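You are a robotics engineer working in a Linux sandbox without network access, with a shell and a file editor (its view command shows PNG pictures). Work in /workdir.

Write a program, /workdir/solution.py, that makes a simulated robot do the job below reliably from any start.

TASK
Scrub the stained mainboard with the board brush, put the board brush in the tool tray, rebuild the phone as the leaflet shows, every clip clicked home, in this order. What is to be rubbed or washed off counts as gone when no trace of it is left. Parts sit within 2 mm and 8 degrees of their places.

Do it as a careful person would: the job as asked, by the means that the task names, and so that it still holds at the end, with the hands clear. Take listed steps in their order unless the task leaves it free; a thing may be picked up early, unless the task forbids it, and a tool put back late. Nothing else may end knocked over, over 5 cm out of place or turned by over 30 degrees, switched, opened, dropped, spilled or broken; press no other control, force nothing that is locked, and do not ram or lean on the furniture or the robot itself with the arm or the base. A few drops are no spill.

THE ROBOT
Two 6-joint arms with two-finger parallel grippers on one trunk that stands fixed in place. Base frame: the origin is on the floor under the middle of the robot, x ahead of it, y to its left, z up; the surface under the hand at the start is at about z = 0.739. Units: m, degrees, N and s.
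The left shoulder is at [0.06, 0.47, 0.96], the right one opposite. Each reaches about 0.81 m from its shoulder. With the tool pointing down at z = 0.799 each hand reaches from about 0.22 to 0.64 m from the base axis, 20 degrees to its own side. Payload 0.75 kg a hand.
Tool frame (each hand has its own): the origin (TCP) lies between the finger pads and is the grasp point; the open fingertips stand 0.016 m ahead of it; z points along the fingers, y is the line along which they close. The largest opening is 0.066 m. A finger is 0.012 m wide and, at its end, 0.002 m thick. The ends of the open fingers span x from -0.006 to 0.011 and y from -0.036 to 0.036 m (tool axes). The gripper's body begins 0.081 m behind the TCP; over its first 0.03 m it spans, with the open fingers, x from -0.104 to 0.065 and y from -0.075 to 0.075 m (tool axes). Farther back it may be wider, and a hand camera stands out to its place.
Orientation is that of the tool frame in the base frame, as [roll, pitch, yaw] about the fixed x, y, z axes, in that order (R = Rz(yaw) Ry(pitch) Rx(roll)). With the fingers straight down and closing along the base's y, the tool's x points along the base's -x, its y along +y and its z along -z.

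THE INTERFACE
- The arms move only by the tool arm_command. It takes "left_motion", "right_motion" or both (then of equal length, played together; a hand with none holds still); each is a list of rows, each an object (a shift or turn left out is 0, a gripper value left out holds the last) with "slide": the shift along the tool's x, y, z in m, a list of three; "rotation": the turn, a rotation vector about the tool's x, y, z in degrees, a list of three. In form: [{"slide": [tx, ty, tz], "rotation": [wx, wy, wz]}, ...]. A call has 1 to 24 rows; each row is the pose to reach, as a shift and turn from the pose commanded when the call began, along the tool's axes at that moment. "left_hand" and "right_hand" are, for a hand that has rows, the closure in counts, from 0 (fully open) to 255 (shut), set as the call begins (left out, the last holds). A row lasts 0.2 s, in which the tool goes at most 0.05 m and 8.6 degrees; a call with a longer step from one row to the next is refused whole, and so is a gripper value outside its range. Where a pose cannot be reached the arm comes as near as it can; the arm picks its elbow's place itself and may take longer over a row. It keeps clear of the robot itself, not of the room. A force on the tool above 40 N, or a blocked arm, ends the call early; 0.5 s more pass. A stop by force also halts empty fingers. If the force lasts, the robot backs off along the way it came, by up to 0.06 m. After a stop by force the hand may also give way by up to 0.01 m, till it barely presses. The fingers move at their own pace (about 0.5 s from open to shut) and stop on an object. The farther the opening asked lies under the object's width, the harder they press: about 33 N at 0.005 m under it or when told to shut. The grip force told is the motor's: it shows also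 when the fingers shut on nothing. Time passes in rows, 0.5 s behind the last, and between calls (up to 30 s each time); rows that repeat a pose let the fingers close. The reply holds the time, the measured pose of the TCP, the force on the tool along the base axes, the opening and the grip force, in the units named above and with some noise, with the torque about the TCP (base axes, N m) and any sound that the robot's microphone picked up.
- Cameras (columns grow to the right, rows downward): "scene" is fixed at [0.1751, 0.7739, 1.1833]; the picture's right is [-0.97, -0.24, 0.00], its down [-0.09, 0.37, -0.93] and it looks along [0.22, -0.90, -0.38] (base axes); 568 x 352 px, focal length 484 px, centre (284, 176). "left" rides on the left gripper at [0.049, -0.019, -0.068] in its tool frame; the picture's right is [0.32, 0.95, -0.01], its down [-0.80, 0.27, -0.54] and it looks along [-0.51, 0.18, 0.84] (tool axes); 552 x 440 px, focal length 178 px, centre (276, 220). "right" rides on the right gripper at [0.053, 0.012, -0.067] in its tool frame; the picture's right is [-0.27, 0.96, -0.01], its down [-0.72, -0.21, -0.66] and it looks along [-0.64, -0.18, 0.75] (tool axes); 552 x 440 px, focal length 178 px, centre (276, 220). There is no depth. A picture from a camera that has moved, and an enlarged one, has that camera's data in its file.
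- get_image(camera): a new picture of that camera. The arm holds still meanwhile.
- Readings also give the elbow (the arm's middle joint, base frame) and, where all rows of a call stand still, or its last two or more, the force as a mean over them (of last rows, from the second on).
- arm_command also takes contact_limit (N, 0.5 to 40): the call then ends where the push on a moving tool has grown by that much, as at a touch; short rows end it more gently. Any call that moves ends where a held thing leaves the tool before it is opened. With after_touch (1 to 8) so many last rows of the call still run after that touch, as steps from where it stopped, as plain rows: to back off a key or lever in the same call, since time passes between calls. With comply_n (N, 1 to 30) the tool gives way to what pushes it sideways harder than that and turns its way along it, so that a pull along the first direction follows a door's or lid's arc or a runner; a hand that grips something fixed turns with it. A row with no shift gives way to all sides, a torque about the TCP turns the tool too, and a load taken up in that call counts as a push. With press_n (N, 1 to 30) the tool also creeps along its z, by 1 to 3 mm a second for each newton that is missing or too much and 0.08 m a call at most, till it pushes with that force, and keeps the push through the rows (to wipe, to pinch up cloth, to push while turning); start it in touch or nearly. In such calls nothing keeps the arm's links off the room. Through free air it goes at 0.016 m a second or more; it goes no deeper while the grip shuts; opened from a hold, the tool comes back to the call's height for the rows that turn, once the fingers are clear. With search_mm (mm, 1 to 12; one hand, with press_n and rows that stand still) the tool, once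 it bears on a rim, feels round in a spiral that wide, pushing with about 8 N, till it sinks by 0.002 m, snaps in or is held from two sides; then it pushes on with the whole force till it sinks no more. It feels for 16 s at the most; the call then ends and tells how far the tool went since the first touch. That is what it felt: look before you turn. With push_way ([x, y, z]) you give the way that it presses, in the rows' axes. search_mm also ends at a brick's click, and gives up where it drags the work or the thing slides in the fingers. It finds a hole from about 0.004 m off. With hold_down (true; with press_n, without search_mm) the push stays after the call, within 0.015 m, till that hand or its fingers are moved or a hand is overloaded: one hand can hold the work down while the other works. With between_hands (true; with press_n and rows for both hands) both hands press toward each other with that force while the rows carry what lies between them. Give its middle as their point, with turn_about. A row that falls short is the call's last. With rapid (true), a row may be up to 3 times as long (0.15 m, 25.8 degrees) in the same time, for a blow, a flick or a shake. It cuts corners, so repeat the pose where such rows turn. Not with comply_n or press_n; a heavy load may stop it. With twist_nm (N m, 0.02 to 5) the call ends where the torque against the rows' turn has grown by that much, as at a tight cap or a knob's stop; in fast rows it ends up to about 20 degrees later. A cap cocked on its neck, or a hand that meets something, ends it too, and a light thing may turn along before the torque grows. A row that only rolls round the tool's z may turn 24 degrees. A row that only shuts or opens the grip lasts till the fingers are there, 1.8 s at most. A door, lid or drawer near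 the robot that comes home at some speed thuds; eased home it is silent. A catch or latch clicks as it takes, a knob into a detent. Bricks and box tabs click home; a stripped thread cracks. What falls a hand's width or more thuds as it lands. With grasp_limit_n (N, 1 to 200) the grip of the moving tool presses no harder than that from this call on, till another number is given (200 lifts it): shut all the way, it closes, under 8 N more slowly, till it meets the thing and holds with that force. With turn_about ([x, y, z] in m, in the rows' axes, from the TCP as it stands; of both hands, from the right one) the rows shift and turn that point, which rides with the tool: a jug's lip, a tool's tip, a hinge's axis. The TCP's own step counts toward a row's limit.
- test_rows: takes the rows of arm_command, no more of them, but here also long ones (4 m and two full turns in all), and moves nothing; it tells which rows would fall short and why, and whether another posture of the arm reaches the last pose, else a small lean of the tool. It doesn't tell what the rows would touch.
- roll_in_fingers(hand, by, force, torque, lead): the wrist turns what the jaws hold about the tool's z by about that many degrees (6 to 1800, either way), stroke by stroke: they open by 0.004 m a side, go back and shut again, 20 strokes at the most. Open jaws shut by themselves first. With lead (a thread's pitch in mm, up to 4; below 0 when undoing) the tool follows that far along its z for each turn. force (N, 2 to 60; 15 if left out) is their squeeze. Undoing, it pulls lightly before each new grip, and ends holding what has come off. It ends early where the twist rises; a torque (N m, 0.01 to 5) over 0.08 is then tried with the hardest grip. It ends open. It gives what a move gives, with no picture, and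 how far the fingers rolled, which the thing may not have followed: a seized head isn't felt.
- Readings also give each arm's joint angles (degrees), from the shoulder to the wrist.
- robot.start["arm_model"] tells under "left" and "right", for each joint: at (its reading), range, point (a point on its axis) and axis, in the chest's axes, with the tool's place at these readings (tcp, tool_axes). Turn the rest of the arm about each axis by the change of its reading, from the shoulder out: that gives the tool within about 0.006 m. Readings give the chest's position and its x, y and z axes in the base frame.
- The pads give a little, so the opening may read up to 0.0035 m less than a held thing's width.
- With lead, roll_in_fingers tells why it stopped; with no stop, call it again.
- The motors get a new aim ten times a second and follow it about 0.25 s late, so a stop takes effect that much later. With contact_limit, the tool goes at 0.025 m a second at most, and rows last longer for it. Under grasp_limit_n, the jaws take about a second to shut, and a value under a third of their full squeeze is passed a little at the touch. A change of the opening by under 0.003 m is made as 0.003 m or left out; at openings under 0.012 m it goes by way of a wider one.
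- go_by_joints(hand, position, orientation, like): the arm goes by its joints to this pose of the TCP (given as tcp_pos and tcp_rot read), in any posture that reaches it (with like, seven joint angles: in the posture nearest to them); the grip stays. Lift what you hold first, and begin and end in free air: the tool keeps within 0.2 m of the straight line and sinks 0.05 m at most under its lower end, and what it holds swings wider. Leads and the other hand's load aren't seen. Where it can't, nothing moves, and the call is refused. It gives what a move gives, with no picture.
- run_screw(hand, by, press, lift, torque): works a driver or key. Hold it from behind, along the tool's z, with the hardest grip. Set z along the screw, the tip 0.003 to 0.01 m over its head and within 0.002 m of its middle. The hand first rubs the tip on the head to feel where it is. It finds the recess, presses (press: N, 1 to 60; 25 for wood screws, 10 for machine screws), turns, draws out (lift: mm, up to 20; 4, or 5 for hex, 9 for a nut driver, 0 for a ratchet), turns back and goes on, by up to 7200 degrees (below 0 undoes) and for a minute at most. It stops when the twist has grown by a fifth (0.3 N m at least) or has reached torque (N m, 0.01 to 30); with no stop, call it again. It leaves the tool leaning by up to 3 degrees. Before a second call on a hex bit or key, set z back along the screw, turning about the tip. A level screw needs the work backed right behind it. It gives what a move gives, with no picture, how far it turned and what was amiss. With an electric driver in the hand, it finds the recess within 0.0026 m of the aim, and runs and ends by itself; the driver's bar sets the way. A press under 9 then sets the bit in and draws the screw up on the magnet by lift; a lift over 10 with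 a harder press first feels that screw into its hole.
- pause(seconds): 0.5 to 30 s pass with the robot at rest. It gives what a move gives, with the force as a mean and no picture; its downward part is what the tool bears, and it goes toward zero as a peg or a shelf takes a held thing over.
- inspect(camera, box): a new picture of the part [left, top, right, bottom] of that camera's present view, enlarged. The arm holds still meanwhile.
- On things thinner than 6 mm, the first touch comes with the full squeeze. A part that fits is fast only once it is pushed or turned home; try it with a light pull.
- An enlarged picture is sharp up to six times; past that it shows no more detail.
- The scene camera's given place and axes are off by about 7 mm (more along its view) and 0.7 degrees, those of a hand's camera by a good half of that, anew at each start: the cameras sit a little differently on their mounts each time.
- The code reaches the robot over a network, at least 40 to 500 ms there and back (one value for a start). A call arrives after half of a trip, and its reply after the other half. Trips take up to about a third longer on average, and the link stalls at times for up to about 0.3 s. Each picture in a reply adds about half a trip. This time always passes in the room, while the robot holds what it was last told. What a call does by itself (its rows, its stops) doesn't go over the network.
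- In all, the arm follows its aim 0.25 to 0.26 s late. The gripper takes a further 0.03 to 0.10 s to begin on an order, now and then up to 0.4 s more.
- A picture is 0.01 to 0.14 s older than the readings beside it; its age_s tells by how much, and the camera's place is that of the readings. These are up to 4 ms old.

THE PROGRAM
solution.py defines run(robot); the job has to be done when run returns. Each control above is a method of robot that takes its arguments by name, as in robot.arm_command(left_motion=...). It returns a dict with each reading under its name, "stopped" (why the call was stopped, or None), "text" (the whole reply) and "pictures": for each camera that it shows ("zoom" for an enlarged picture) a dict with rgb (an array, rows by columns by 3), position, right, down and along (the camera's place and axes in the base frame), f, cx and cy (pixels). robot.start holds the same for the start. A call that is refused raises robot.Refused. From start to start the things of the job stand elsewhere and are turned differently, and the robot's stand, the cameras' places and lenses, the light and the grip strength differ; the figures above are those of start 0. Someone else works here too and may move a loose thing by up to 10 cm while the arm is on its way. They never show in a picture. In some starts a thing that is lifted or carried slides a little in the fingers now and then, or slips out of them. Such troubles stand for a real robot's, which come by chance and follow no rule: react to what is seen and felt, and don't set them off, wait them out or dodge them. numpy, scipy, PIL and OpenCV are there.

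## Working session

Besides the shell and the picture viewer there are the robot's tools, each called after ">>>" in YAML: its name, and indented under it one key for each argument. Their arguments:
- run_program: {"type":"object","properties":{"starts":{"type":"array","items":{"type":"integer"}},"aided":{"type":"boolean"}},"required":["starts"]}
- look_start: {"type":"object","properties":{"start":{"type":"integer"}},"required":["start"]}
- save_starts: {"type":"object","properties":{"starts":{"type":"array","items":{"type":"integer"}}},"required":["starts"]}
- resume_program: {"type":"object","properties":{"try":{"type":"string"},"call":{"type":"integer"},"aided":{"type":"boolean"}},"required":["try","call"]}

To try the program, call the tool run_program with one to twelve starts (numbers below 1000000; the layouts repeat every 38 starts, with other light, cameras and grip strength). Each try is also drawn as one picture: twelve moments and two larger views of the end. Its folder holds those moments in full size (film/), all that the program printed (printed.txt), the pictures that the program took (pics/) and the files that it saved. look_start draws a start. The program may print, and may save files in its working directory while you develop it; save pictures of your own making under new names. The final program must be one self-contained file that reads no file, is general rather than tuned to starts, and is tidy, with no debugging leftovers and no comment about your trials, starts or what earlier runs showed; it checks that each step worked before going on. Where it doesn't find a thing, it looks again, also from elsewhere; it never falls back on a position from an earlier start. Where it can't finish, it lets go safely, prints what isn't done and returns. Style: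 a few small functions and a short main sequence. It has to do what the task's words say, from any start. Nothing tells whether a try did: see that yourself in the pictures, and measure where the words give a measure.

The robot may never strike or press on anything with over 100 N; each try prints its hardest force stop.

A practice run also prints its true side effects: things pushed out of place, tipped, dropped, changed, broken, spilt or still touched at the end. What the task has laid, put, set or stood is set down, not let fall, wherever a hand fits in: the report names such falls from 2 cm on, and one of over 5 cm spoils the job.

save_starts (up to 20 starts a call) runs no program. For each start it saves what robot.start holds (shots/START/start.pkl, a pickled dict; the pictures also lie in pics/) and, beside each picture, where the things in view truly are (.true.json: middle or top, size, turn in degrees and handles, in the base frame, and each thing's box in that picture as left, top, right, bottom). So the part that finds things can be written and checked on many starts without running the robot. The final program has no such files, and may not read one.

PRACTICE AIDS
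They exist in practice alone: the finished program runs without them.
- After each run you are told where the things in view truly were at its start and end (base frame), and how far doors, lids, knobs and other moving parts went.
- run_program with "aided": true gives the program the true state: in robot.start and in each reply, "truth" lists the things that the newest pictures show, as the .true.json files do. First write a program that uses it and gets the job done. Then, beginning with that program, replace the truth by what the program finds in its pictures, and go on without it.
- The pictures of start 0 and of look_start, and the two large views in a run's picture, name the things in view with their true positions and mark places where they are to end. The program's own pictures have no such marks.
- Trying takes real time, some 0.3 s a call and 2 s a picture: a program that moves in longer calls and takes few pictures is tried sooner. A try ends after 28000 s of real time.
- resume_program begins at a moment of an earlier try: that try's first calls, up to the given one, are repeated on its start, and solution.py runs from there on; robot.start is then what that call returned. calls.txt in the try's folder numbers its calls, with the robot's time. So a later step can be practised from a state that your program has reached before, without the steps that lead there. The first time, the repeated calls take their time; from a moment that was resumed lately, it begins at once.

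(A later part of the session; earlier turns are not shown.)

```bash
cd /workdir; wc src/*; cat src/d_parts.py src/e_arm.py
```

```text
   128    616   4255 src/a_math.py
   236   1843  13270 src/b_shapes.py
   463   3350  25502 src/c_vision.py
    78    562   4038 src/d_parts.py
   309   1951  16461 src/e_arm.py
   200   1521  10977 src/f_plan.py
   278   1749  13352 src/g_hand.py
   298   1891  16718 src/h_bench.py
   199   1028   8736 src/i_job.py
   174   1208   9514 src/z_debug.py
  2363  15719 122823 total


# A place to pinch a thing: its middle, direction and width, what speaks against it, and how deep the fingers may go.
Grip = namedtuple("Grip", "x y yaw width against depth", defaults=(0, np.inf))


class Item(Thing):
    """A thing to be carried.

    waist: at what height it is pinched; depth: how far under that the fingertips reach;
    sides: shapes of their own for a thing that looks quite different once it has rolled over.
    """

    def __init__(self, name, fold, grips, waist, depth):
        super().__init__(name, Shape(PRISMS[name]), fold)
        self.grips, self.waist, self.depth = grips, waist, depth
        self.small, self.thin = self.shape.radius < 12, self.shape.face < 2.5
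        self.sides, self.roll = {0: self.shape}, 0
        self.clutter, self.stops_made = None, 0
        # since it was last lifted: the grasps tried, the places it was taken to be in, and those where something changed
        self.misses, self.sightings, self.traces = [], [], []
        self.loose = name in ("wide camera", "main camera")


class Part(Item):
    """A part of the phone, with its place in the frame.

    button: the point of it that is pressed; span: how far apart the fingertips stand there, along its x and y.
    """

    def __init__(self, name, seat, *description, button, span=(0, 0), clip=True):
        super().__init__(name, *description)
        self.seats = [pose(seat, 360 * k / self.fold * Z) for k in range(self.fold)]
        self.button, self.span, self.clip = button, span, clip
        self.broad = bool(self.shape.radius > 60)     # it hides the whole frame
        self.laid, self.stuck, self.clicks_before = False, False, None

    def nearest_seat(self, T):
        return max(self.seats, key=lambda seat: seat[:, 0] @ T[:, 0])


def across(length, width):
    return [Grip(0, 0, 0, width), Grip(0, 0, 90, length)]


def square(width):
    return across(width, width) + [Grip(0, 0, yaw, 1.4 * width, 3) for yaw in (45, 135)]


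def around(diameter):
    return [Grip(0, 0, yaw, diameter) for yaw in range(0, 180, 15)]


HEAD_GRIP, HANDLE_GRIPS = [Grip(75, 0, 0, 10.2)], [Grip(x, 0, 0, 12, abs(x + 15) / 60) for x in (-55, -15, 10, 45)]


def phone_parts():
    """The parts in the order of the leaflet."""
    return [
        Part("selfie camera", (-67, 6.5, FLOOR), 4, square(7.85), 1.9, 1.4, button=4.2 * Z),
        Part("coin motor", (-67, -24, FLOOR), 24, around(9.8), 2.3, 1.4, button=3.1 * Z, clip=False),
        Part("earpiece", (-67, -8, FLOOR), 2, across(7.4, 13.8), 2.3, 1.4, button=3 * Z, clip=False),
        Part("wide camera", (-48, 22, FLOOR), 4, square(10.75), 3.2, 1.5, button=5.8 * Z),
        Part("main camera", (-63.5, 22, FLOOR), 4, square(12.7), 3.2, 1.5, button=5.9 * Z),
        Part("stained mainboard", (-29.65, 0, FLOOR), 1, [Grip(-12.85, -7, 90, 33), Grip(-20, -9.45, 0, 45.5, 4)],
             1.5, 3, button=(-13, -4, 2.75), span=(18, 16), clip=False),
        Part("loudspeaker", (62.7, 18.4, FLOOR), 2, across(20, 26.6), 2.8, 1.5, button=3.8 * Z, span=(10, 12)),
        Part("charging board", (62.8, -14.3, FLOOR), 1, across(19.85, 34.85), 1.3, 1.1,
             button=(0, -2, 2.3), span=(10, 9), clip=False),
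        Part("flat battery", (13.25, 4.1, FLOOR), 1, [Grip(x, 0, 0, 55.2, (x / 20) ** 2) for x in (0, -14, 14, -28, 28)],
             3, 1.6, button=4.4 * Z, span=(40, 40), clip=False),
        Part("link ribbon", (25.8, -28.3, FLOOR + 2.8), 2, [Grip(0, 0, 0, 6)], 0.9, 1.4, button=1.8 * Z),
        Part("board shield", (-42.3, 0, FLOOR + 3.8), 1, [Grip(0, -5, 90, 32.4), Grip(-7, -8.45, 0, 42.8, 4)], 0.5, 1.1,
             button=(0.5, -2, 0.6), span=(16, 16)),
        Part("fingerprint sensor", (-36, 0, FLOOR + 4.7), 24, around(11.6), 1.1, 0.9, button=1.6 * Z),
        Part("back cover", (0, 0, 8.3), 1, [Grip(-56.5, -9.6, 0, 48.8), Grip(-58.9, 0, 90, 32.3, 2.5, 0.9)], 1.1, 3.2,
             button=2 * Z, span=(30, 30)),
        Part("camera bezel", (-55.6, 21.9, 10.4), 2, across(33.9, 19), 1.1, 1, button=1.2 * Z, span=(30.4, 15.4))]


# -------------------------------------------------------------------- arms

class Trouble(Exception):
    """A step did not work."""


class Lost(Exception):
    """A thing is nowhere to be found."""


def rows_between(A, B, shift, turn):
    """In how many steps of at most this shift and turn the pose A gets to B."""
    move = as_vector(inv(A) @ B)
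    return int(max(norm(move[:3]) / shift, norm(move[3:]) / turn)) + 1


def hand_pose(tip, yaw, lean=0, bank=0):
    """The tool pose with the fingertips there, pointing down, leaning toward the heading yaw and banked about it."""
    return pose(tip, yaw * Z) @ spin(bank * X) @ spin((180 - lean) * Y) @ pose(-TIP)


def fingertips(opening, width=TIP_WIDTH):
    """The corners of the fingers' ends, in the tool's axes."""
    return TIP + np.c_[box(width, opening), np.full(4, -0.2)]


def lowest(T, opening=0):
    """How far down the fingertips reach at a tool pose."""
    return apply(T, fingertips(opening))[:, 2].min()


class Arm:
    """One arm, commanded joint by joint so that its sag and friction can be allowed for."""
    # Command minus angle, in the middle of the friction, for the levers of the upper arm, the forearm and the hand.
    SAG = -np.array([[0, 0, 0], [.96, .64, .13], [0, .45, .08], [0, 0, 0], [0, 0, .35], [0, 0, 0]])
    FRICTION = np.array([.33, .66, .42, .14, .12, .27])     # half the dead band; the shoulder's per degree of sag
    SCATTER = np.array([.06, .12, .18, .14, .2, .12])       # of where a joint comes to rest
    CREEP = np.array([.015, .01, .01, .2, .2, .15])         # the step at which the friction builds up
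    STIFFNESS = np.radians([76, 210, 225, 36, 78, 18]) * 1000     # N mm per degree
    LIFT_LIMIT = 69.9

    def __init__(self, robot, belief, side):
        self.robot, self.belief, self.side = robot, belief, side
        self.slot, self.load, self.clicks, self.q = belief.reserve(len(belief.ARM_DOUBT)), None, 0, 0
        belief.lasting += list(self.slot)
        self.fence = SHOULDER["right"][1]       # how far to the right it goes of its own accord
        self.read(robot.start)
        picture = robot.start["pictures"][side]
        self.focal, self.middle = picture["f"], np.array([picture["cx"], picture["cy"]])
        self.given_mount, self.mount_readings = inv(forward(side, self.q)) @ camera_pose(picture), []
        self.command, self.trim, self.friction = self.q, np.zeros(6), self.FRICTION
        self.steady = False     # whether the command lets the heavy joints rest; else they may creep on
        self.trim_doubt, self.friction_doubt = (0.5 * self.SCATTER) ** 2, (0.12 * self.FRICTION) ** 2
        self.fingers = Thing("fingers", None)
        belief.put(self.fingers, np.eye(4), np.zeros(6), self)

    def call(self, control, **arguments):
        try:
            reply = getattr(self.robot, control)(**arguments)
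        except self.robot.Refused as refusal:
            raise Trouble(f"{control} was refused: {refusal}") from None
        heard = "".join(line for line in reply["text"].splitlines() if line.startswith("heard"))
        self.clicks += heard.count("snap") - heard.count("pop")
        return reply

    # what is known about it

    def read(self, reply):
        def value(name):
            return np.array(reply[f"{self.side}_{name}"], float)
        before, self.q = self.q, np.delete(value("joint angles"), 2)
        self.travel = min(1, norm((self.q - before) * [1, 1, .5, 1, .5, .3]) / 30)
        self.belief.loosen(self.slot, np.sqrt(self.travel) * self.belief.ARM_DRIFT)
        self.poses = [pose(value("tcp_pos") * 1000,
                           Rotation.from_euler("xyz", value("tcp_rot"), degrees=True).as_rotvec(degrees=True))]
        self.angles, self.force, self.opening = self.q, value("contact_force"), 1000 * value("opening")
        self.squeeze, self.reply, self.view = value("finger_force"), reply, View()
        self.fuse()

    def fuse(self):
        """The joint angles that agree best with all readings taken at this posture."""
        back = inv(forward(self.side, self.angles))
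        weight = np.sqrt(len(self.poses)) / np.array([.12, .12, .12, .05, .05, .05])
        miss = np.mean([as_vector(back @ T) for T in self.poses], 0)
        A = np.r_[jacobian(self.side, self.angles) * weight[:, None], np.eye(6) / 0.04]
        self.q = self.angles + np.linalg.lstsq(A, np.r_[miss * weight, np.zeros(6)], rcond=None)[0]

    @staticmethod
    def levers(q):
        return np.sin(np.radians([q[1] + 11, q[1] + q[2], q[1] + q[2] + q[4]]))

    def bending(self, q):
        """How each offset and bend of the error model shows in the joints."""
        return np.c_[np.eye(6), np.eye(6)[:, [1, 2, 4]] * (self.levers(q) - [.85, .95, 0])]

    def sensitivity(self):
        J = jacobian(self.side, self.q + self.offsets(self.q))
        return np.c_[J @ self.bending(self.q), np.r_[self.tool[:3, :3].T, np.zeros((3, 3))]]

    def offsets(self, q):
        return self.bending(q) @ self.belief.state[self.slot[:9]]

    def pose_at(self, q):
        return pose(self.belief.state[self.slot[9:12]]) @ forward(self.side, q + self.offsets(q))

    def joints_for(self, T):
        q = inverse(self.side, pose(-self.belief.state[self.slot[9:12]]) @ T)
        return q - self.offsets(q - self.offsets(q))

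    @property
    def tool(self):
        return self.pose_at(self.q)

    @property
    def tip(self):
        return apply(self.tool, TIP)

    @property
    def lowest(self):
        return lowest(self.tool, self.opening)

    @property
    def mount(self):
        return self.given_mount @ nudge(self.belief.state[self.slot[12:]])

    @property
    def eye(self):
        return self.tool @ self.mount

    # its camera

    def snap(self, point=None, size=0):
        """Add a picture to the view from this posture: whole, or enlarged to a patch of that size at the point."""
        while self.travel > 0.01:
            self.read(self.call("pause", seconds=0.5))
        if point is None:
            picture = self.call("get_image", camera=self.side)["pictures"][self.side]
        else:
            seen = apply(inv(self.eye), point)
            scale = self.focal / max(seen[2], 10)
            half = self.middle * np.clip(size * scale / (2 * self.middle[1]), 1 / 6, 1)
            centre = np.clip(seen[:2] * scale + self.middle, half, 2 * self.middle - half)
            box = [float(v) for v in np.r_[centre - half, centre + half]]
            picture = self.call("inspect", camera=self.side, box=box)["pictures"]["zoom"]
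        told = camera_pose(picture) @ inv(self.given_mount)
        self.mount_readings.append(as_vector(inv(told) @ self.poses[0]))
        self.poses.append(told @ nudge(np.mean(self.mount_readings, 0)))
        self.fuse()
        self.view.add(picture)
        DEBUG.picture(self, picture)

    def sight(self, hiding=()):
        """The view from this posture, but for what the fingers and these things hide, and its eye."""
        bodies = [apply(self.tool, blade) for blade in Fingers(self.opening).blades(60)]
        bodies += [apply(thing.place, thing.shape.hull + np.sign(thing.shape.hull) * [2.5, 2.5, 0]) for thing in hiding]
        self.view.screen_off([apply(inv(self.eye), body) for body in bodies])
        return self.view, self.eye

    def hints(self, thing, within, yaws=(-6, -3, 0, 3, 6)):
        """Poses before the camera that a search for a thing finds within so many mm of its place."""
        (T, _, S), shape = self.belief.expect(self, thing), thing.shape
        ray = inv(T)[:3, 3]
        doubt = np.sqrt(ray @ S[:3, :3] @ ray) / (ray @ ray)
        planes = [pose(k * doubt * T[:3, 3]) @ T @ pose(shape.face * Z)
                  for k in ((-1.6, -0.8, 0, 0.8, 1.6) if doubt * shape.radius > 1.5 * shape.step else (0,))]
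        return [None] + [Survey.near(self.view, plane, shape, within).find(shape, yaws)[0][1] for plane in planes]

    def see(self, thing, least=0.35, within=0, hiding=(), **options):
        """Match a thing in the pictures taken at this posture. Gives the share of its edges found, or 0."""
        if thing is not self.fingers:
            self.sight(hiding)
        return self.belief.observe(self, self.view, thing, least, self.hints(thing, within, **options) if within else [None])

    # its motion

    def dead_band(self, q):
        """What the friction's measure is multiplied by: the shoulder's grows with its load."""
        return np.array([1, -self.SAG[1] @ self.levers(q), 1, 1, 1, 1])

    def lead(self, q, ways=0, force=np.zeros(3)):
        """The command that brings the joints, moving these ways, to these angles with the fingertips exerting a force."""
        force = force @ forward(self.side, q)[:3, :3]
        give = np.degrees(jacobian(self.side, q).T) @ np.r_[force, np.radians(np.cross(TIP, force))] / self.STIFFNESS
        return q + self.SAG @ self.levers(q) + self.trim + ways * self.friction * self.dead_band(q) + give

    def swing(self, T):
        """Go through free air by the joints. This also sets the command to a known pose."""
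        q = self.lead(self.joints_for(T))
        aim = forward(self.side, q)
        angles = Rotation.from_matrix(aim[:3, :3]).as_euler("xyz", degrees=True)
        self.read(self.call("go_by_joints", hand=self.side, position=list(aim[:3, 3] / 1000), orientation=list(angles),
                            like=list(np.insert(q, 2, 0))))
        self.command, self.steady = q, False

    def send(self, commands, opening=None, **options):
        """Play rows of joint commands."""
        if opening is not None:
            options[f"{self.side}_hand"] = int(round(255 * np.clip(1 - opening / 66, 0, 1)))
        rows, self.steady = [self.command], self.steady and np.array_equal(commands[-1], self.command)
        for q in np.minimum(commands, [360, self.LIFT_LIMIT, 360, 360, 360, 360]):
            n = rows_between(forward(self.side, rows[-1]), forward(self.side, q), 46, 8)
            rows += list(np.linspace(rows[-1], q, n + 1)[1:])
        for k in range(1, len(rows), 24):
            chunk, back = rows[k:k + 24], inv(forward(self.side, self.command))
            moves = [as_vector(back @ forward(self.side, q)) for q in chunk]
            options[f"{self.side}_motion"] = [{"slide": list(m[:3] / 1000), "rotation": list(m[3:])} for m in moves]
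            self.read(self.call("arm_command", **options))
            self.command = self.q if self.reply["stopped"] else chunk[-1]
            DEBUG.move(self)
            if self.reply["stopped"] and (self.load or "left the tool" not in self.reply["stopped"]):
                raise Trouble(self.reply["stopped"])
            if self.load and self.opening < 2:
                raise Trouble(f"the {self.load.name} left the tool")
            if self.reply["stopped"]:
                return self.send(rows[k:])
            if "out of reach" in self.reply["text"]:
                self.swing(pose([2, 0, 2]) @ self.tool)

    def bearing(self, q, force):
        """The command under which the joints stay at these angles while the fingertips bear down with a force."""
        return self.lead(q, np.sign(force) * np.eye(6)[1], -force * Z)

    def grip(self, opening, rows=3, force=0, **options):
        self.send([self.command if self.steady and not force else self.bearing(self.q, force)] * rows, opening, **options)

    def go(self, *goals, pace=30, force=0, **options):
        """Move the tool in straight lines through these poses, easing out of the first and into the last."""
        poses = [self.tool]
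        for start, goal in zip([self.tool, *goals], goals):
            n = rows_between(start, goal, pace, 6.5)
            poses += [between(start, goal, step / n) for step in range(1, n + 1)]
        poses[1:1] = [between(*poses[:2], 0.3)]
        poses[-1:-1] = [between(*poses[-2:], 0.65)]
        path = [self.joints_for(T) for T in poses[1:]]
        ways = np.tanh(np.diff([self.q, *path], axis=0) / self.CREEP)
        self.send([self.lead(q, way, -force * Z) for q, way in zip(path, ways)], **options)

    def rise(self, height, pace=6):
        self.go(raised(self.tool, height), pace=pace)

    def adjust(self, step):
        """Make one small step of the joints, and learn their trim and friction from the miss."""
        before, way = self.q, np.tanh(step / self.CREEP)
        command = self.lead(before + step, way)
        if abs(command - self.command)[:3].max() < 0.15 and not step[1]:
            # The motors ignore a command that barely changes, so vary the shoulder's within its dead band.
            command[1] += np.copysign(0.2, command[1] - self.command[1])
        self.send([command])
        self.steady = not step[:3].any()
        stuck = (abs(self.q - before) < 0.04) * [1, 1, 1, 0, 0, 1]
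        miss, way = (before + step - self.q + 0.1 * way * stuck).clip(-.5, .5), way * self.dead_band(before)
        gain = (step != 0) / (self.trim_doubt + way ** 2 * self.friction_doubt + self.SCATTER ** 2)
        self.trim = (self.trim + gain * self.trim_doubt * miss).clip(-2.5 * self.SCATTER, 2.5 * self.SCATTER)
        self.friction = (self.friction + gain * self.friction_doubt * way * miss).clip(*np.outer([.5, 1.6], self.FRICTION))
        self.trim_doubt = self.trim_doubt * (1 - gain * self.trim_doubt) + (0.02 * self.FRICTION) ** 2
        self.friction_doubt = self.friction_doubt * (1 - gain * way ** 2 * self.friction_doubt) + (0.02 * self.FRICTION) ** 2

    def linearise(self, goal, points):
        """How the joints shift these points of the tool and turn the tool, and what of that is missing to a goal."""
        T = self.tool
        J = np.kron(np.eye(2), T[:3, :3]) @ jacobian(self.side, self.q + self.offsets(self.q))
        levers = np.radians(np.dot(points, T[:3, :3].T))
        return (np.vstack([J[:3] + np.cross(J[3:].T, lever).T for lever in levers] + [J[3:]]),
                np.r_[(apply(goal, points) - apply(T, points)).ravel(), as_vector(goal @ inv(T))[3:]])

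    def steer(self, goal, points, across, upright, tries, turn=2.5):
        """Adjust the joints till these points of the tool are within so many mm of where the goal has them."""
        scale = np.r_[np.tile([across, across, upright], len(points)), turn, turn, 2.5]
        self.trim_doubt = np.maximum(self.trim_doubt, (0.3 * self.SCATTER) ** 2)
        for attempt in range(tries + 1):
            A, miss = self.linearise(goal, points)
            DEBUG.steer(self, attempt, miss, len(points))
            near = abs(miss / scale).max() < 1 + attempt / tries
            if near and self.steady or attempt == tries:
                DEBUG.steered(self)
                return near
            self.adjust(self.best_step(A / scale[:, None], miss / scale, near or attempt == tries - 1))

    @staticmethod
    def best_step(A, miss, wrist_only):
        """The step that removes the miss with the fewest of the three heavy joints, which stay put when unused."""
        for heavy in ((0, 0, 0), (0, 1, 0), (0, 0, 1), (1, 0, 0), (0, 1, 1), (1, 1, 0), (1, 1, 1)):
            used = A * [*heavy, 1, 1, 1]
            step = np.linalg.solve(used.T @ used + 0.3 * np.eye(6), used.T @ miss)
            if wrist_only or abs(A @ step - miss).max() < 0.85 - 0.15 * sum(heavy):
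                break
        return step

    def push(self, force, T):
        """Bear down with this force on what holds the tool up at the pose T."""
        command = self.bearing(self.joints_for(T), force)
        self.send([(self.command + command) / 2, command])

    def drag(self, shift, turn, force=4):
        """Bear down lightly, and pull harder and harder till the fingertips have shifted and turned so far."""
        tips = fingertips(self.opening, 0)[1:3]
        goal = pose(self.tip + shift, turn * Z) @ pose(-self.tip) @ self.tool
        way = unit(self.linearise(goal, tips)[1][:6])
        weight = np.r_[np.ones(6), 0.15, 0.15, 0.15]
        for pull in np.arange(0.5, 6, 0.6):
            A, miss = self.linearise(goal, tips)
            if miss[:6] @ way < 0.4:
                break
            A = A * weight[:, None] * [1, 0, 1, 1, 1, 1]     # the shoulder has too much friction for this
            step = np.linalg.solve(A.T @ A + 0.01 * np.eye(6), A.T @ (miss * [1, 1, 0, 1, 1, 0, 0, 0, 0.15]))
            self.send([self.lead(self.q + step, np.tanh(step / 0.2), pull * unit(shift) - force * Z)])
            DEBUG.say("   drag", apply(goal, TIP) - self.tip, self.force)
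```

```bash
cd /workdir; cat src/f_plan.py src/g_hand.py
```

```text
# ---------------------------------------------------------------- planning

CARRY = 46      # how high over the table the fingertips travel
BODY = np.c_[polygon(65, 25, 0, 50, -104, 25, -104, -25, 0, -50, 65, -25), np.full(6, -81)]    # the gripper's corners
CAMERA = np.array([51, 0, -68])
SHANKS = np.concatenate([Fingers(20).blades(length) for length in (25, 50)])[:, [4, 7]].reshape(-1, 3)


def hand_angles(T):
    """The yaw, the lean and the bank of a tool pose."""
    return heading(T[:, 1]) - 90, heading(-T[2, [2, 0]]), np.degrees(np.arcsin(T[2, 1]))


def spread(poses, points):
    """The points at each of many poses."""
    return points @ np.swapaxes(poses[..., :3, :3], -1, -2) + poses[..., None, :3, 3]


def off_trunk(T):
    """How far the gripper's body stays from the robot's own at these tool poses."""
    return (spread(T, BODY) @ [1, 0, 0.3]).min(-1) - 434


def strain(arm, T):
    """How awkward tool poses are for an arm; infinite where it cannot take them."""
    q = inverse(arm.side, T) - arm.offsets(np.array([0, 62, 45, 0, 45, 0]))
    _, lift, elbow, twist, bend, roll = np.moveaxis(abs(q), -1, 0)
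    lean = np.degrees(np.arccos(np.clip(-T[..., 2, 2], -1, 1)))
    terms = [lean / 40, (55 - elbow) / 15, (lift - 64) / 4, twist / 70, (28 - bend) / 15, roll / 300, 1 - off_trunk(T) / 35]
    possible = (lift < 70) & (elbow > 20) & (twist < 100) & (bend > 15) & (bend < 118) & (roll < 160) & (terms[-1] < 1)
    return np.where(possible, np.square(np.maximum(terms, 0)).sum(0), np.inf)


def effort(bench, T):
    """The strain of tool poses for each arm; infinite too where the hand would meet the jig or the trays."""
    cost = np.array([strain(arm, T) for arm in bench.arms])
    some = np.isfinite(cost).any(0)
    x, y, z = np.moveaxis(spread(inv(bench.phone.pose) @ T[some], np.r_[BODY, SHANKS]), -1, 0)
    blocked = ((abs(x) < 102) & (abs(y) < 60) & (z < 7)).any(1) | (z[:, :len(BODY)] < 16 - JIG).any(1)
    cost[:, some] += np.where(blocked, np.inf, 0)
    return cost


def aloft(arm, T, height=CARRY):
    return raised(T, max(0, arm.belief.table + height - apply(T, TIP)[2]))


def in_reach(arm, T, elbow=45):
    """The pose, shifted as far as it takes to keep the hand over the bench and the elbow bent."""
    T = pose([max(0, 25 - off_trunk(T)), max(0, arm.fence - T[1, 3]), 0]) @ T
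    inward = pose(-2 * unit((T[:3, 3] - SHOULDER[arm.side]) * [T[0, 3] > 330, 1, 0]))
    while arm.joints_for(T)[2] < elbow:
        T = inward @ T
    return T


def route(arm, A, B):
    """Tool poses from A to B along which the wrist stays within its limits and a held thing stays level."""
    (yaw_a, *tilts_a), (yaw_b, *tilts_b) = hand_angles(A), hand_angles(B)
    q_a, q_b = arm.joints_for(A), arm.joints_for(B)
    turn = wrap(yaw_b - yaw_a)
    for turn in (turn, turn - np.copysign(360, turn)):
        a, b = np.r_[apply(A, TIP), yaw_a, tilts_a], np.r_[apply(B, TIP), yaw_a + turn, tilts_b]
        stops = np.linspace(a, b, int(max(norm((b - a)[:3]) / 29, norm((b - a)[3:]) / 6.3)) + 2)
        path = [in_reach(arm, hand_pose(s[:3], *s[3:]), min(40, q_a[2], q_b[2])) for s in stops[1:-1]] + [B]
        q = np.array([q_a] + [arm.joints_for(T) for T in path])
        if abs(np.diff(q, axis=0)).max() < 45 and abs(q[1:, [3, 5]]).max() < 172 and q[:, 4].max() < 124:
            return path
    return None


def pinch(lean, depth):
    """The tool pose with the blades centred on the origin and their lowest corner so far under it."""
    T = hand_pose(0 * Z, 0, lean)
    T = raised(T, -depth - lowest(T))
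    blade = apply(T, np.r_[BLADE_END[1:3], BLADE_END[1:3] + 30 * BLADE_TAPER[1:3]])
    corner = blade[:2, 2].argmin()
    sides = [np.interp(0, blade[i, 2] + [0, 1e-3, 2e-3], blade[i, 0]) for i in ([corner, 0, 2], [corner, 1, 3])]
    return pose(-np.mean(sides) * X) @ T


def on_posts(item, table):
    return tilt(item.pose) < 10 and (POST + TRAY) / 2 < item.pose[2, 3] - table < JIG


def ground(item, table):
    """The height of what is under the fingers beside an item."""
    return item.foot - (POST - TRAY) * on_posts(item, table)


def lies_true(item):
    """Whether an item is so large and flat that its tilt can be trusted, and the hand has to follow it."""
    return isinstance(item, Part) and not item.small


def grasps(bench, item):
    """All ways to pinch an item where it lies: tool poses, widths, and what speaks against each, anywhere and here."""
    options, floor, raised_up = [], ground(item, bench.belief.table), on_posts(item, bench.belief.table)
    for grip in HANDLE_GRIPS[1:3] if item.roll else item.grips:
        centre, closing = apply(item.pose, [grip.x, grip.y, item.waist]), (item.pose @ spin(grip.yaw * Z))[:3, 1]
        slope = closing[2] * (lies_true(item) and abs(closing[2]) < 0.55)
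        jaws = pose(centre, (heading(closing) - 90) * Z) @ spin(np.degrees(np.arcsin(slope)) * X)
        fingers = Fingers(grip.width + 6).outline()[::7]
        for lean in range(-40, 51, 5):
            T = pinch(lean, min(item.depth, grip.depth, centre[2] - abs(slope) * grip.width / 2 - floor))
            for flip, shift in product((0, 180), (0,) if item.thin else (0, -3.5, 3.5)):
                G = jaws @ spin(flip * Z) @ pose(shift * X) @ T
                on_item = inv(item.pose) @ G
                crowded = 1e3 * (grip.against >= 3) if raised_up else 25 * item.clutter(apply(on_item, fingers))
                missed = sum(np.exp(-(norm(as_vector(inv(on_item) @ M)[3:]) / 25) ** 2) for M in item.misses)
                edge_on = item.thin * (max(0, 28 - abs(apply(on_item, CAMERA)[2])) / 6) ** 2
                options.append((G, grip.width, grip.against + abs(shift) / 4,
                                15 * closing[2] ** 2 + crowded + 2 * missed + edge_on))
    starts, widths, against, here = (np.array(column) for column in zip(*options))
    over = hindrance(bench.phone, starts, widths)
    starts[:, 2, 3] += np.minimum(over, item.shape.face / 3)
    return starts, widths, against, here + over ** 2


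def hindrance(phone, T, widths):
    """How far fingers round things of these widths have to stay over the tool poses T, to clear what is in the phone."""
    tips = spread(inv(phone.pose) @ T, np.array([np.concatenate(Fingers(width + 3).blades(4)) for width in widths]))
    near, over = (abs(tips[..., :2]) < [80, 40]).all(-1).any(-1), np.zeros(T.shape[:-2])
    over[near] = np.maximum(0, -phone.shape.clearance(tips[near], 2.5))
    return over


def easiest(bench, cost, starts, ends, widths):
    """Of the ways to carry, indexed by arm, end and grasp, the cheapest that a wrist can follow."""
    for a, end, g in zip(*np.unravel_index(np.argsort(cost, None)[:150], cost.shape)):
        arm = bench.arms[a]
        if np.isfinite(cost[a, end, g]) and route(arm, aloft(arm, starts[g]), aloft(arm, ends[end, g])):
            return Carry(arm, starts[g], widths[g], ends[end, g], end, cost[a, end, g])
    return Carry(None, None, 0, None, 0, np.inf)


Carry = namedtuple("Carry", "arm start width end goal cost")


def plan_carry(bench, item, goals, stops=()):
    """The first leg of the easiest way to one of the goals, if need be by way of stops on the table."""
    starts, widths, against, here = grasps(bench, item)
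    ends = np.array([*goals, *stops])[:, None] @ inv(item.pose if lies_true(item) else level(item.pose)) @ starts
    cost, is_stop = effort(bench, ends), np.arange(len(ends)) >= len(goals)
    cost[:, ~is_stop] += (hindrance(bench.phone, ends[~is_stop], widths) / 3) ** 2
    rest = np.where(is_stop, np.inf, 0)
    for _ in range(2):
        onward = (cost + rest[:, None]).min(1, keepdims=True) + against
        rest[is_stop] = 1.5 + 1.5 * item.thin + 2 * item.stops_made + (cost + onward).min((0, 2))[is_stop]
    rest += norm(ends[:, 0, :3, 1] - starts[0, :3, 1], axis=1) * item.shape.radius / 150
    return easiest(bench, (effort(bench, starts) + against + here)[:, None] + cost + rest[:, None], starts, ends, widths)


def plan_turn(bench, item, stops):
    """The carry to one of the stops that turns an item farthest toward upright."""
    starts, widths, against, here = grasps(bench, item)
    options = [(stop[:3, 3] + height * Z, heading(stop[:3, 3] - shoulder), lean) for stop in stops[::len(stops) // 6 + 1]
               for shoulder in SHOULDER.values() for lean in range(-45, 61, 5) for height in (8, 14, 20)]
    ends = np.array([hand_pose(*option) for option in options])
    up = unit(item.pose[:3, 2] @ starts[:, :3, :3] * [1, 0, 1])
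    askew = np.degrees(np.arccos(np.clip(ends[:, 2, :3] @ up.T, -1, 1)))
    release = effort(bench, ends) + [(tip[2] - bench.belief.table) / 15 for tip, _, _ in options]
    cost = (effort(bench, starts) + against + here)[:, None] + release[..., None] + askew / 12 + 5 * (askew > 91)
    return easiest(bench, cost, starts, np.broadcast_to(ends[:, None], (*askew.shape, 4, 4)), widths)


def plan_leg(bench, item, goals):
    """The next carry on an item's way to one of the goals, and whether it is the last."""
    if item.roll and item.grips is HEAD_GRIP:
        return plan_carry(bench, item, raised(bench.stops(item), 4) @ spin(-55 * np.sign(item.roll) * X)), False
    if tilt(item.pose) > (12 if item.shape.radius < SHORT else 50):
        return plan_turn(bench, item, bench.stops(item)), False
    if tilt(item.pose) > 12:
        return plan_carry(bench, item, bench.stops(item)), False
    carry = plan_carry(bench, item, goals)
    if carry.cost > 3 + 2 * item.stops_made:
        carry = plan_carry(bench, item, goals, bench.stops(item))
    item.stops_made += carry.goal >= len(goals)
    return carry, carry.goal < len(goals)


def plan_touch(bench, part):
    """The arm, the tool pose and the opening that best bring a corner of each fingertip onto a part in the phone."""
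    T = bench.phone.pose @ part.nearest_seat(inv(bench.phone.pose) @ part.pose)
    point = np.r_[apply(part.pose, part.button)[:2], apply(T, part.button)[2]]
    yaws, leans = np.transpose(list(product(range(0, 360, 15), (-20, -12, 12, 16, 20, 25, 30, 35, 40, 45, 50))))
    poses = np.array([hand_pose(point, heading(part.pose[:, 0]) + yaw, lean) @ pose([-TIP_WIDTH / 2 * np.sign(lean), 0, 0.2])
                      for yaw, lean in zip(yaws, leans)])
    openings = [(part.span / (abs(spin(yaw * Z)[:2, 1]) + 1e-6)).min() for yaw in yaws]
    room = np.array([bench.phone.shape.clearance(apply(inv(bench.phone.pose) @ G, Fingers(opening).outline()[::3]), 1.5)
                     for G, opening in zip(poses, openings)])
    twisting = (yaws % 90 > 0) * np.ptp(part.span)
    cost = (effort(bench, poses) + 3 * np.minimum(room - 0.3, 0) ** 2 + twisting
            + [np.minimum(strain(arm, raised(poses, -30)), 20) + 0.5 * (arm is not bench.arm) for arm in bench.arms])
    if not np.isfinite(cost.min()):
        raise Trouble(f"no fingertip gets to the {part.name}")
    a, k = np.unravel_index(cost.argmin(), cost.shape)
    return bench.arms[a], poses[k], openings[k]


# ---------------------------------------------------------------- handling

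JIG_PLAY = [.5, .5, 0, 0, 0, .4]    # how far a touch may shift and turn the frame in the jig


def travel(arm, T, **options):
    """Bring the tool to a pose over the things on the table."""
    start, end = aloft(arm, arm.tool), aloft(arm, T)
    path = route(arm, start, end)
    if path:
        arm.go(start, *path, pace=16 if arm.load else 30, **options)
    elif arm.load:
        raise Trouble(f"the wrist cannot turn the {arm.load.name} that far")
    else:
        arm.go(in_reach(arm, aloft(arm, start, 130)))
        arm.swing(in_reach(arm, aloft(arm, end, 130)))
        arm.go(end, **options)
    if T[2, 3] < end[2, 3] - 1:
        arm.go(T, pace=10)


def overlook(arm, point, distance, turn=0, least_lean=0):
    """A tool pose that points at the point from this high over it, leaning as little as the arm's reach allows."""
    yaw = heading(point - SHOULDER[arm.side])
    options = np.array([hand_pose(point, yaw, lean) @ spin(turn * Z) @ pose([-8, 0, -distance / np.cos(np.radians(lean))])
                        for lean in range(least_lean, 55, 5)])
    return in_reach(arm, options[np.argmin(strain(arm, options) + np.arange(len(options)) / 4)], 30)


def viewpoint(arm, T, point, side):
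    """A tool pose turned like T, from which the camera sees the point past the fingers, so many degrees to one side."""
    T = aloft(arm, T)
    eye, ray = (T @ arm.mount)[:3, 3], T[:3, :3] @ np.tan(np.radians([-12, side, 45]))
    return in_reach(arm, pose(point - eye - ray * (point - eye)[2] / ray[2]) @ T, 30)


def look(arm, thing, **options):
    arm.snap(thing.middle, 2 * thing.shape.radius + 16 + 2 * options.get("within", 0))
    return arm.see(thing, **options)


def follow(arm, thing):
    """Look at a thing again, trusting this view most for where it lies across."""
    arm.belief.loosen(thing.slot, [.4, .4, .1, 0, 0, .2])
    if not look(arm, thing, least=0.25):
        raise Trouble(f"the {thing.name} is not where it was")


def examine(arm, thing, T, hiding=(), spare=0):
    """Measure where a thing is from two sides, with the hand turned as in T. So many of the views may fail."""
    for side, within in ((-20, 12), (20, 5)):
        travel(arm, viewpoint(arm, T, apply(T, TIP), side), opening=None if arm.load else 66)
        if thing.shape.radius > 60:
            arm.snap(apply(T, TIP), 100)
        spare -= not look(arm, thing, within=within, hiding=hiding)
        if spare < 0:
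            raise Trouble(f"the {thing.name} is not where it was")


def tied(T, thing):
    """A function that gives the pose T, shifted and turned about the vertical as the thing has been since."""
    then = thing.pose
    return lambda: pose(thing.pose[:3, 3], heading((thing.pose @ inv(then))[:, 0]) * Z) @ pose(-then[:3, 3]) @ T


def feel_ground(arm, item):
    """Set the open fingers down on either side of an item, and so learn how high it lies."""
    floor = ground(item, arm.belief.table)
    arm.rise(floor + 0.5 - arm.lowest, pace=4)
    arm.push(5, arm.tool)
    DEBUG.say("FEEL", item.name, "%.2f" % (arm.lowest - floor), "lean %.0f" % hand_angles(arm.tool)[1], arm.side, arm.force)
    if (-3 if floor < arm.belief.table + JIG else -1.2) < arm.lowest - floor < 3:
        arm.belief.feel(arm, item, arm.lowest - floor)
    arm.push(0.5, arm.tool)


def feel_middle(arm, part, T):
    """Touch the middle of a broad part with the hand turned as in T, and so learn how high it lies."""
    button = apply(part.pose, part.button)
    T = pose(button - apply(T, TIP)) @ T
    higher = touch(arm, raised(T, button[2] - lowest(T)), 20)
    DEBUG.say("FEEL", part.name, "%.2f" % higher, "lean %.0f" % hand_angles(arm.tool)[1], arm.side, arm.force)
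    arm.belief.feel(arm, part, higher)
    arm.rise(12, pace=5)


def reach_round(item, carry):
    """Bring the open fingers round an item. Gives the pose in the tool's axes that it will have once they shut."""
    arm, table, grasp, pads = carry.arm, carry.arm.belief.table, tied(carry.start, item), fingertips(carry.width)
    examine(arm, item, grasp())
    item.misses.append(inv(item.pose) @ grasp())
    raised_up, in_phone, is_part = on_posts(item, table), item.foot > table + JIG + 1.5, isinstance(item, Part)
    flat = abs(wrap(tilt(item.pose), 180)) < max(3, 150 / max(15, item.shape.radius))
    if raised_up and is_part and item.broad:
        feel_middle(arm, item, grasp())
    opening = carry.width + 8 + 5 * raised_up - 3 * in_phone
    above = 3 + apply(item.pose, item.shape.hull)[:, 2].max() - lowest(grasp())
    travel(arm, raised(grasp(), above + 2), opening=opening)
    follow(arm, item)
    arm.steer(raised(grasp(), above), pads, 1, 2, 15, turn=0.6 if item.thin else 2.5)
    item.loose = True
    if is_part and flat and (item.thin or not in_phone) and not (raised_up and item.shape.radius > 40):
        feel_ground(arm, item)
    goal = lowest(grasp(), opening)
    if item.thin and not flat:
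        arm.rise(goal - 1.5 - arm.lowest, pace=3)
    elif goal > ground(item, table) + 0.6 or abs(arm.lowest - goal) > 1.5:
        arm.rise(goal - arm.lowest, pace=4)
        follow(arm, item)
        arm.steer(grasp(), pads * [0.3, 0.5, 1], 0.7 if item.small else 1.3, 0.4 - 0.18 * item.thin + item.roughness[2], 20)
    else:
        follow(arm, item)
    DEBUG.say("before", as_vector(inv(grasp()) @ arm.tool), "low %.2f" % (arm.lowest - item.foot), arm.force)
    return nudge(as_vector(inv(arm.tool) @ grasp()) * [1, 0, 1, 0, 1, 0]) @ inv(grasp()) @ item.pose


def pick(item, carry):
    """Pinch an item as planned, and lift it. Tells whether the fingers have it squarely."""
    arm, held = carry.arm, reach_round(item, carry)
    height = arm.tip[2]
    arm.grip(0, 6, force=3 * (arm.lowest < ground(item, arm.belief.table) + 0.5), grasp_limit_n=15)
    DEBUG.say("SHUT %s %.1f of %.1f" % (item.name, arm.opening, carry.width))
    squarely = abs(arm.opening + 0.7 - carry.width) < (1.5 if item.small or item.foot > arm.belief.table + JIG else 3.5)
    if arm.opening < 0.5 * min(carry.width, 12) or not squarely and item.foot > arm.belief.table + POST - 4:
        raise Trouble(f"the fingers missed the {item.name}")
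    arm.belief.put(item, held, item.roughness + [.5, .5, .2, 1, 1, 1.5], arm)
    arm.load = item
    look(arm, item)
    arm.rise(20)
    DEBUG.say("rose %.1f" % (arm.tip[2] - height))
    if arm.tip[2] < height + 14.5:
        arm.rise(height - arm.tip[2], pace=4)
        let_go(arm, item.place, np.full(6, 3))
        raise Trouble(f"the {item.name} does not come away freely")
    item.misses, item.sightings, item.traces = [], [], []
    return squarely


def check_load(arm):
    """Measure how the load sits in the fingers, where it may have slid."""
    item, before, slide = arm.load, arm.load.pose, np.array([3, 3, 3, 12, 12, 4])
    arm.snap(item.middle, 2 * item.shape.radius + 22)
    (T, _, S), view = arm.belief.expect(arm, item), arm.sight()[0]
    still = fit(view, item.shape, T, S + np.diag(0.04 * slide) ** 2)[0]
    slid = max(fit(view, item.shape, T, S + np.diag(slide) ** 2, hint)[0] for hint in arm.hints(item, 9))
    DEBUG.say("  load %.2f %.2f" % (still, slid))
    for share in (1,) if slid > max(0.4, still + 0.12) else (0.04, 0.2, 1):
        arm.belief.loosen(item.slot, share * slide)
        if arm.see(item, 0.18, within=9 * (share == 1)):
            break
    else:
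        raise Trouble(f"the {item.name} is not to be seen in the fingers")
    if tilt(inv(before) @ item.pose) > 22:
        raise Trouble(f"the {item.name} has swung round in the fingers")


def let_go(arm, T, doubt):
    """Open the fingers a little, expect their load at T, and draw them away: sideways first, if one is under it."""
    item, arm.load = arm.load, None
    arm.belief.put(item, T, doubt)
    arm.grip(arm.opening + 4.5 + 5 * item.roughness[1])
    if abs(hand_angles(arm.tool)[2]) > 30:
        arm.go(pose(-25 * unit(arm.tool[:3, 2] * [1, 1, 0]) + 3 * Z) @ arm.tool, pace=4)
    arm.rise(15)


def set_down(arm, T, floor):
    """Bring the load to the tool pose T, or as near as keeps it and the fingers just off the floor, and let it go."""
    item = arm.load
    lowest = apply(T, np.r_[apply(item.pose, item.shape.hull), BLADE_END])[:, 2].min()
    T = raised(T, max(0, floor + 0.5 - lowest))
    travel(arm, raised(T, 8))
    arm.steer(raised(T, 6), [TIP], 3, 2, 5)
    arm.rise(apply(T, TIP)[2] - arm.tip[2], pace=3)
    let_go(arm, raised(item.place, floor - item.foot), [2, 2, 1, 3, 3, 3])


def rub(arm, spot, width=25):
    """Stroke the held brush to and fro along the x of the pose spot, working across this width."""
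    held = inv(arm.load.pose @ BRISTLES)
    T = spot @ pose(-width / 2 * Y) @ held
    travel(arm, raised(T, 10), opening=0, grasp_limit_n=200)
    arm.steer(raised(T, 6), [TIP], 1.5, 2, 6)
    arm.rise(-9, pace=3)
    arm.push(3, arm.tool)
    spot = raised(spot, arm.tip[2] - apply(T, TIP)[2])
    floor = arm.tip[2] - 3
    strokes = [spot @ pose([13 * (-1) ** k, y, 0]) @ held
               for k, y in enumerate(np.arange(-width / 2 - 2, width / 2 + 4, 0.5).clip(-width / 2, width / 2 + 1))]
    for k in range(0, len(strokes), 7):
        arm.go(*strokes[k:k + 7], pace=7, force=3)
        DEBUG.say("  rub", apply(inv(spot) @ arm.load.place, BRISTLES[:3, 3]), arm.force, arm.opening)
        if arm.tip[2] < floor or arm.opening < 5:
            raise Trouble(f"the {arm.load.name} gives way in the fingers")
    arm.rise(12, pace=4)
    check_load(arm)


def lay_in(arm, phone, seat):
    """Hold the load just over its seat in the phone and let it go."""
    part, corners = arm.load, arm.load.shape.corners()
    gap, play = 1.5, 0.7 if part.thin and part.clip else 0.5

    def over(gap):
        T = seat @ inv(part.pose)
        points = np.vstack([apply(T, Fingers(arm.opening + wider).outline()) for wider in (0, 2.5, 4.5)]
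                           + [apply(seat, part.shape.hull)])
        return phone.pose @ raised(T, gap + max(1.8, -phone.shape.clearance(points, 1)))

    def check():
        arm.snap((phone.pose @ seat)[:3, 3], 120)
        check_load(arm)
        arm.belief.loosen(phone.slot, [.2, .2, 0, 0, 0, .15])
        arm.see(phone, hiding=[part])

    arm.belief.loosen(phone.slot, JIG_PLAY)
    examine(arm, phone, over(20), [part], spare=1)
    part.laid = True
    travel(arm, over(6))
    check()
    for _ in range(3):
        if not arm.steer(over(gap), apply(part.pose, corners), 0.6 * play, 0.9, 25):
            gap += 0.6
        check()
        DEBUG.say("hover", as_vector(inv(phone.pose @ seat) @ part.place), arm.force)
        if abs(apply(part.place, corners) - apply(phone.pose @ seat, corners))[:, :2].max() < play:
            break
    let_go(arm, phone.pose @ raised(seat, 1.4), [.7, .7, 1.5, 3, 3, 2])


def misfit(arm, phone, part):
    """Look at a part in the phone from three sides. Gives the motion from its seat to where it lies, if it is seen."""
    shape, seat, sights = part.shape, part.nearest_seat(inv(phone.pose) @ part.pose), []
    arm.belief.loosen(phone.slot, JIG_PLAY)
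    for turn in np.array([100, 0, -100]) * np.copysign(1, arm.q[5] * MIRROR[arm.side][5]):
        T = overlook(arm, part.middle, 30 + shape.radius / 2, turn)
        travel(arm, viewpoint(arm, T, part.middle, 20), opening=66)
        arm.snap(part.middle, 2 * shape.radius + 24)
        seen = look(arm, phone, within=4, hiding=[part])
        sights.append((arm.sight()[0], inv(phone.seen) if seen else inv(phone.pose) @ arm.eye))
    view, eye = sights[0]
    survey = Survey.near(view, inv(eye) @ raised(seat, shape.face + 1), shape, 5)
    starts = seat, inv(phone.pose) @ part.pose, eye @ survey.find(shape, range(-24, 25, 3))[0][1]
    doubt = 1.2, 1.2, .6, 40 / shape.radius, 40 / shape.radius, 3
    quality, T = max((triangulate(shape, sights, start, 0.5, doubt) for start in starts), key=first)
    DEBUG.misfit(arm, part, seat, sights, quality, T, off_colour(shape, sights, T))
    if quality < 0.33:
        return None
    arm.belief.put(part, phone.pose @ T, np.ones(6))
    return as_vector(inv(seat) @ T) * [1, 1, 1, 1, 1, part.fold < 24]


def touch(arm, T, opening):
    """Set the fingertips down lightly at the pose T. Gives how far over it they come to rest."""
    travel(arm, raised(T, 6), opening=opening)
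    for allowed in (1, 1.1, 1.2, 1.4, 1.7, np.inf):
        arm.steer(raised(T, 5), fingertips(opening, 0), 0.6, 1, 15)
        arm.rise(apply(T, TIP)[2] - arm.tip[2] - 0.5, pace=3)
        if norm((arm.tip - apply(T, TIP))[:2]) < allowed + opening / 10:
            break
        arm.rise(5)
    arm.push(2.5, arm.tool)
    return arm.lowest - lowest(T)


def press(arm, limit):
    """Bear down harder and harder, up to a force or a step past a click, or till the fingertips slide off."""
    T, clicks, out = arm.tool, arm.clicks, []
    for force in range(7, limit + 10, 5):
        clicked = arm.clicks > clicks
        arm.push(force, T)
        out.append("%d:%.1f/%d%s" % (force, (arm.tip - apply(T, TIP))[2], arm.force[2], "C" * (arm.clicks - clicks)))
        if clicked or arm.force[2] > limit or norm(arm.tip - apply(T, TIP)) > 3.5:
            break
    DEBUG.say("press", np.round(hand_angles(T)), (arm.tip - apply(T, TIP)) @ spin(hand_angles(T)[0] * Z)[:3, :3], *out)
    arm.push(0, T)
```

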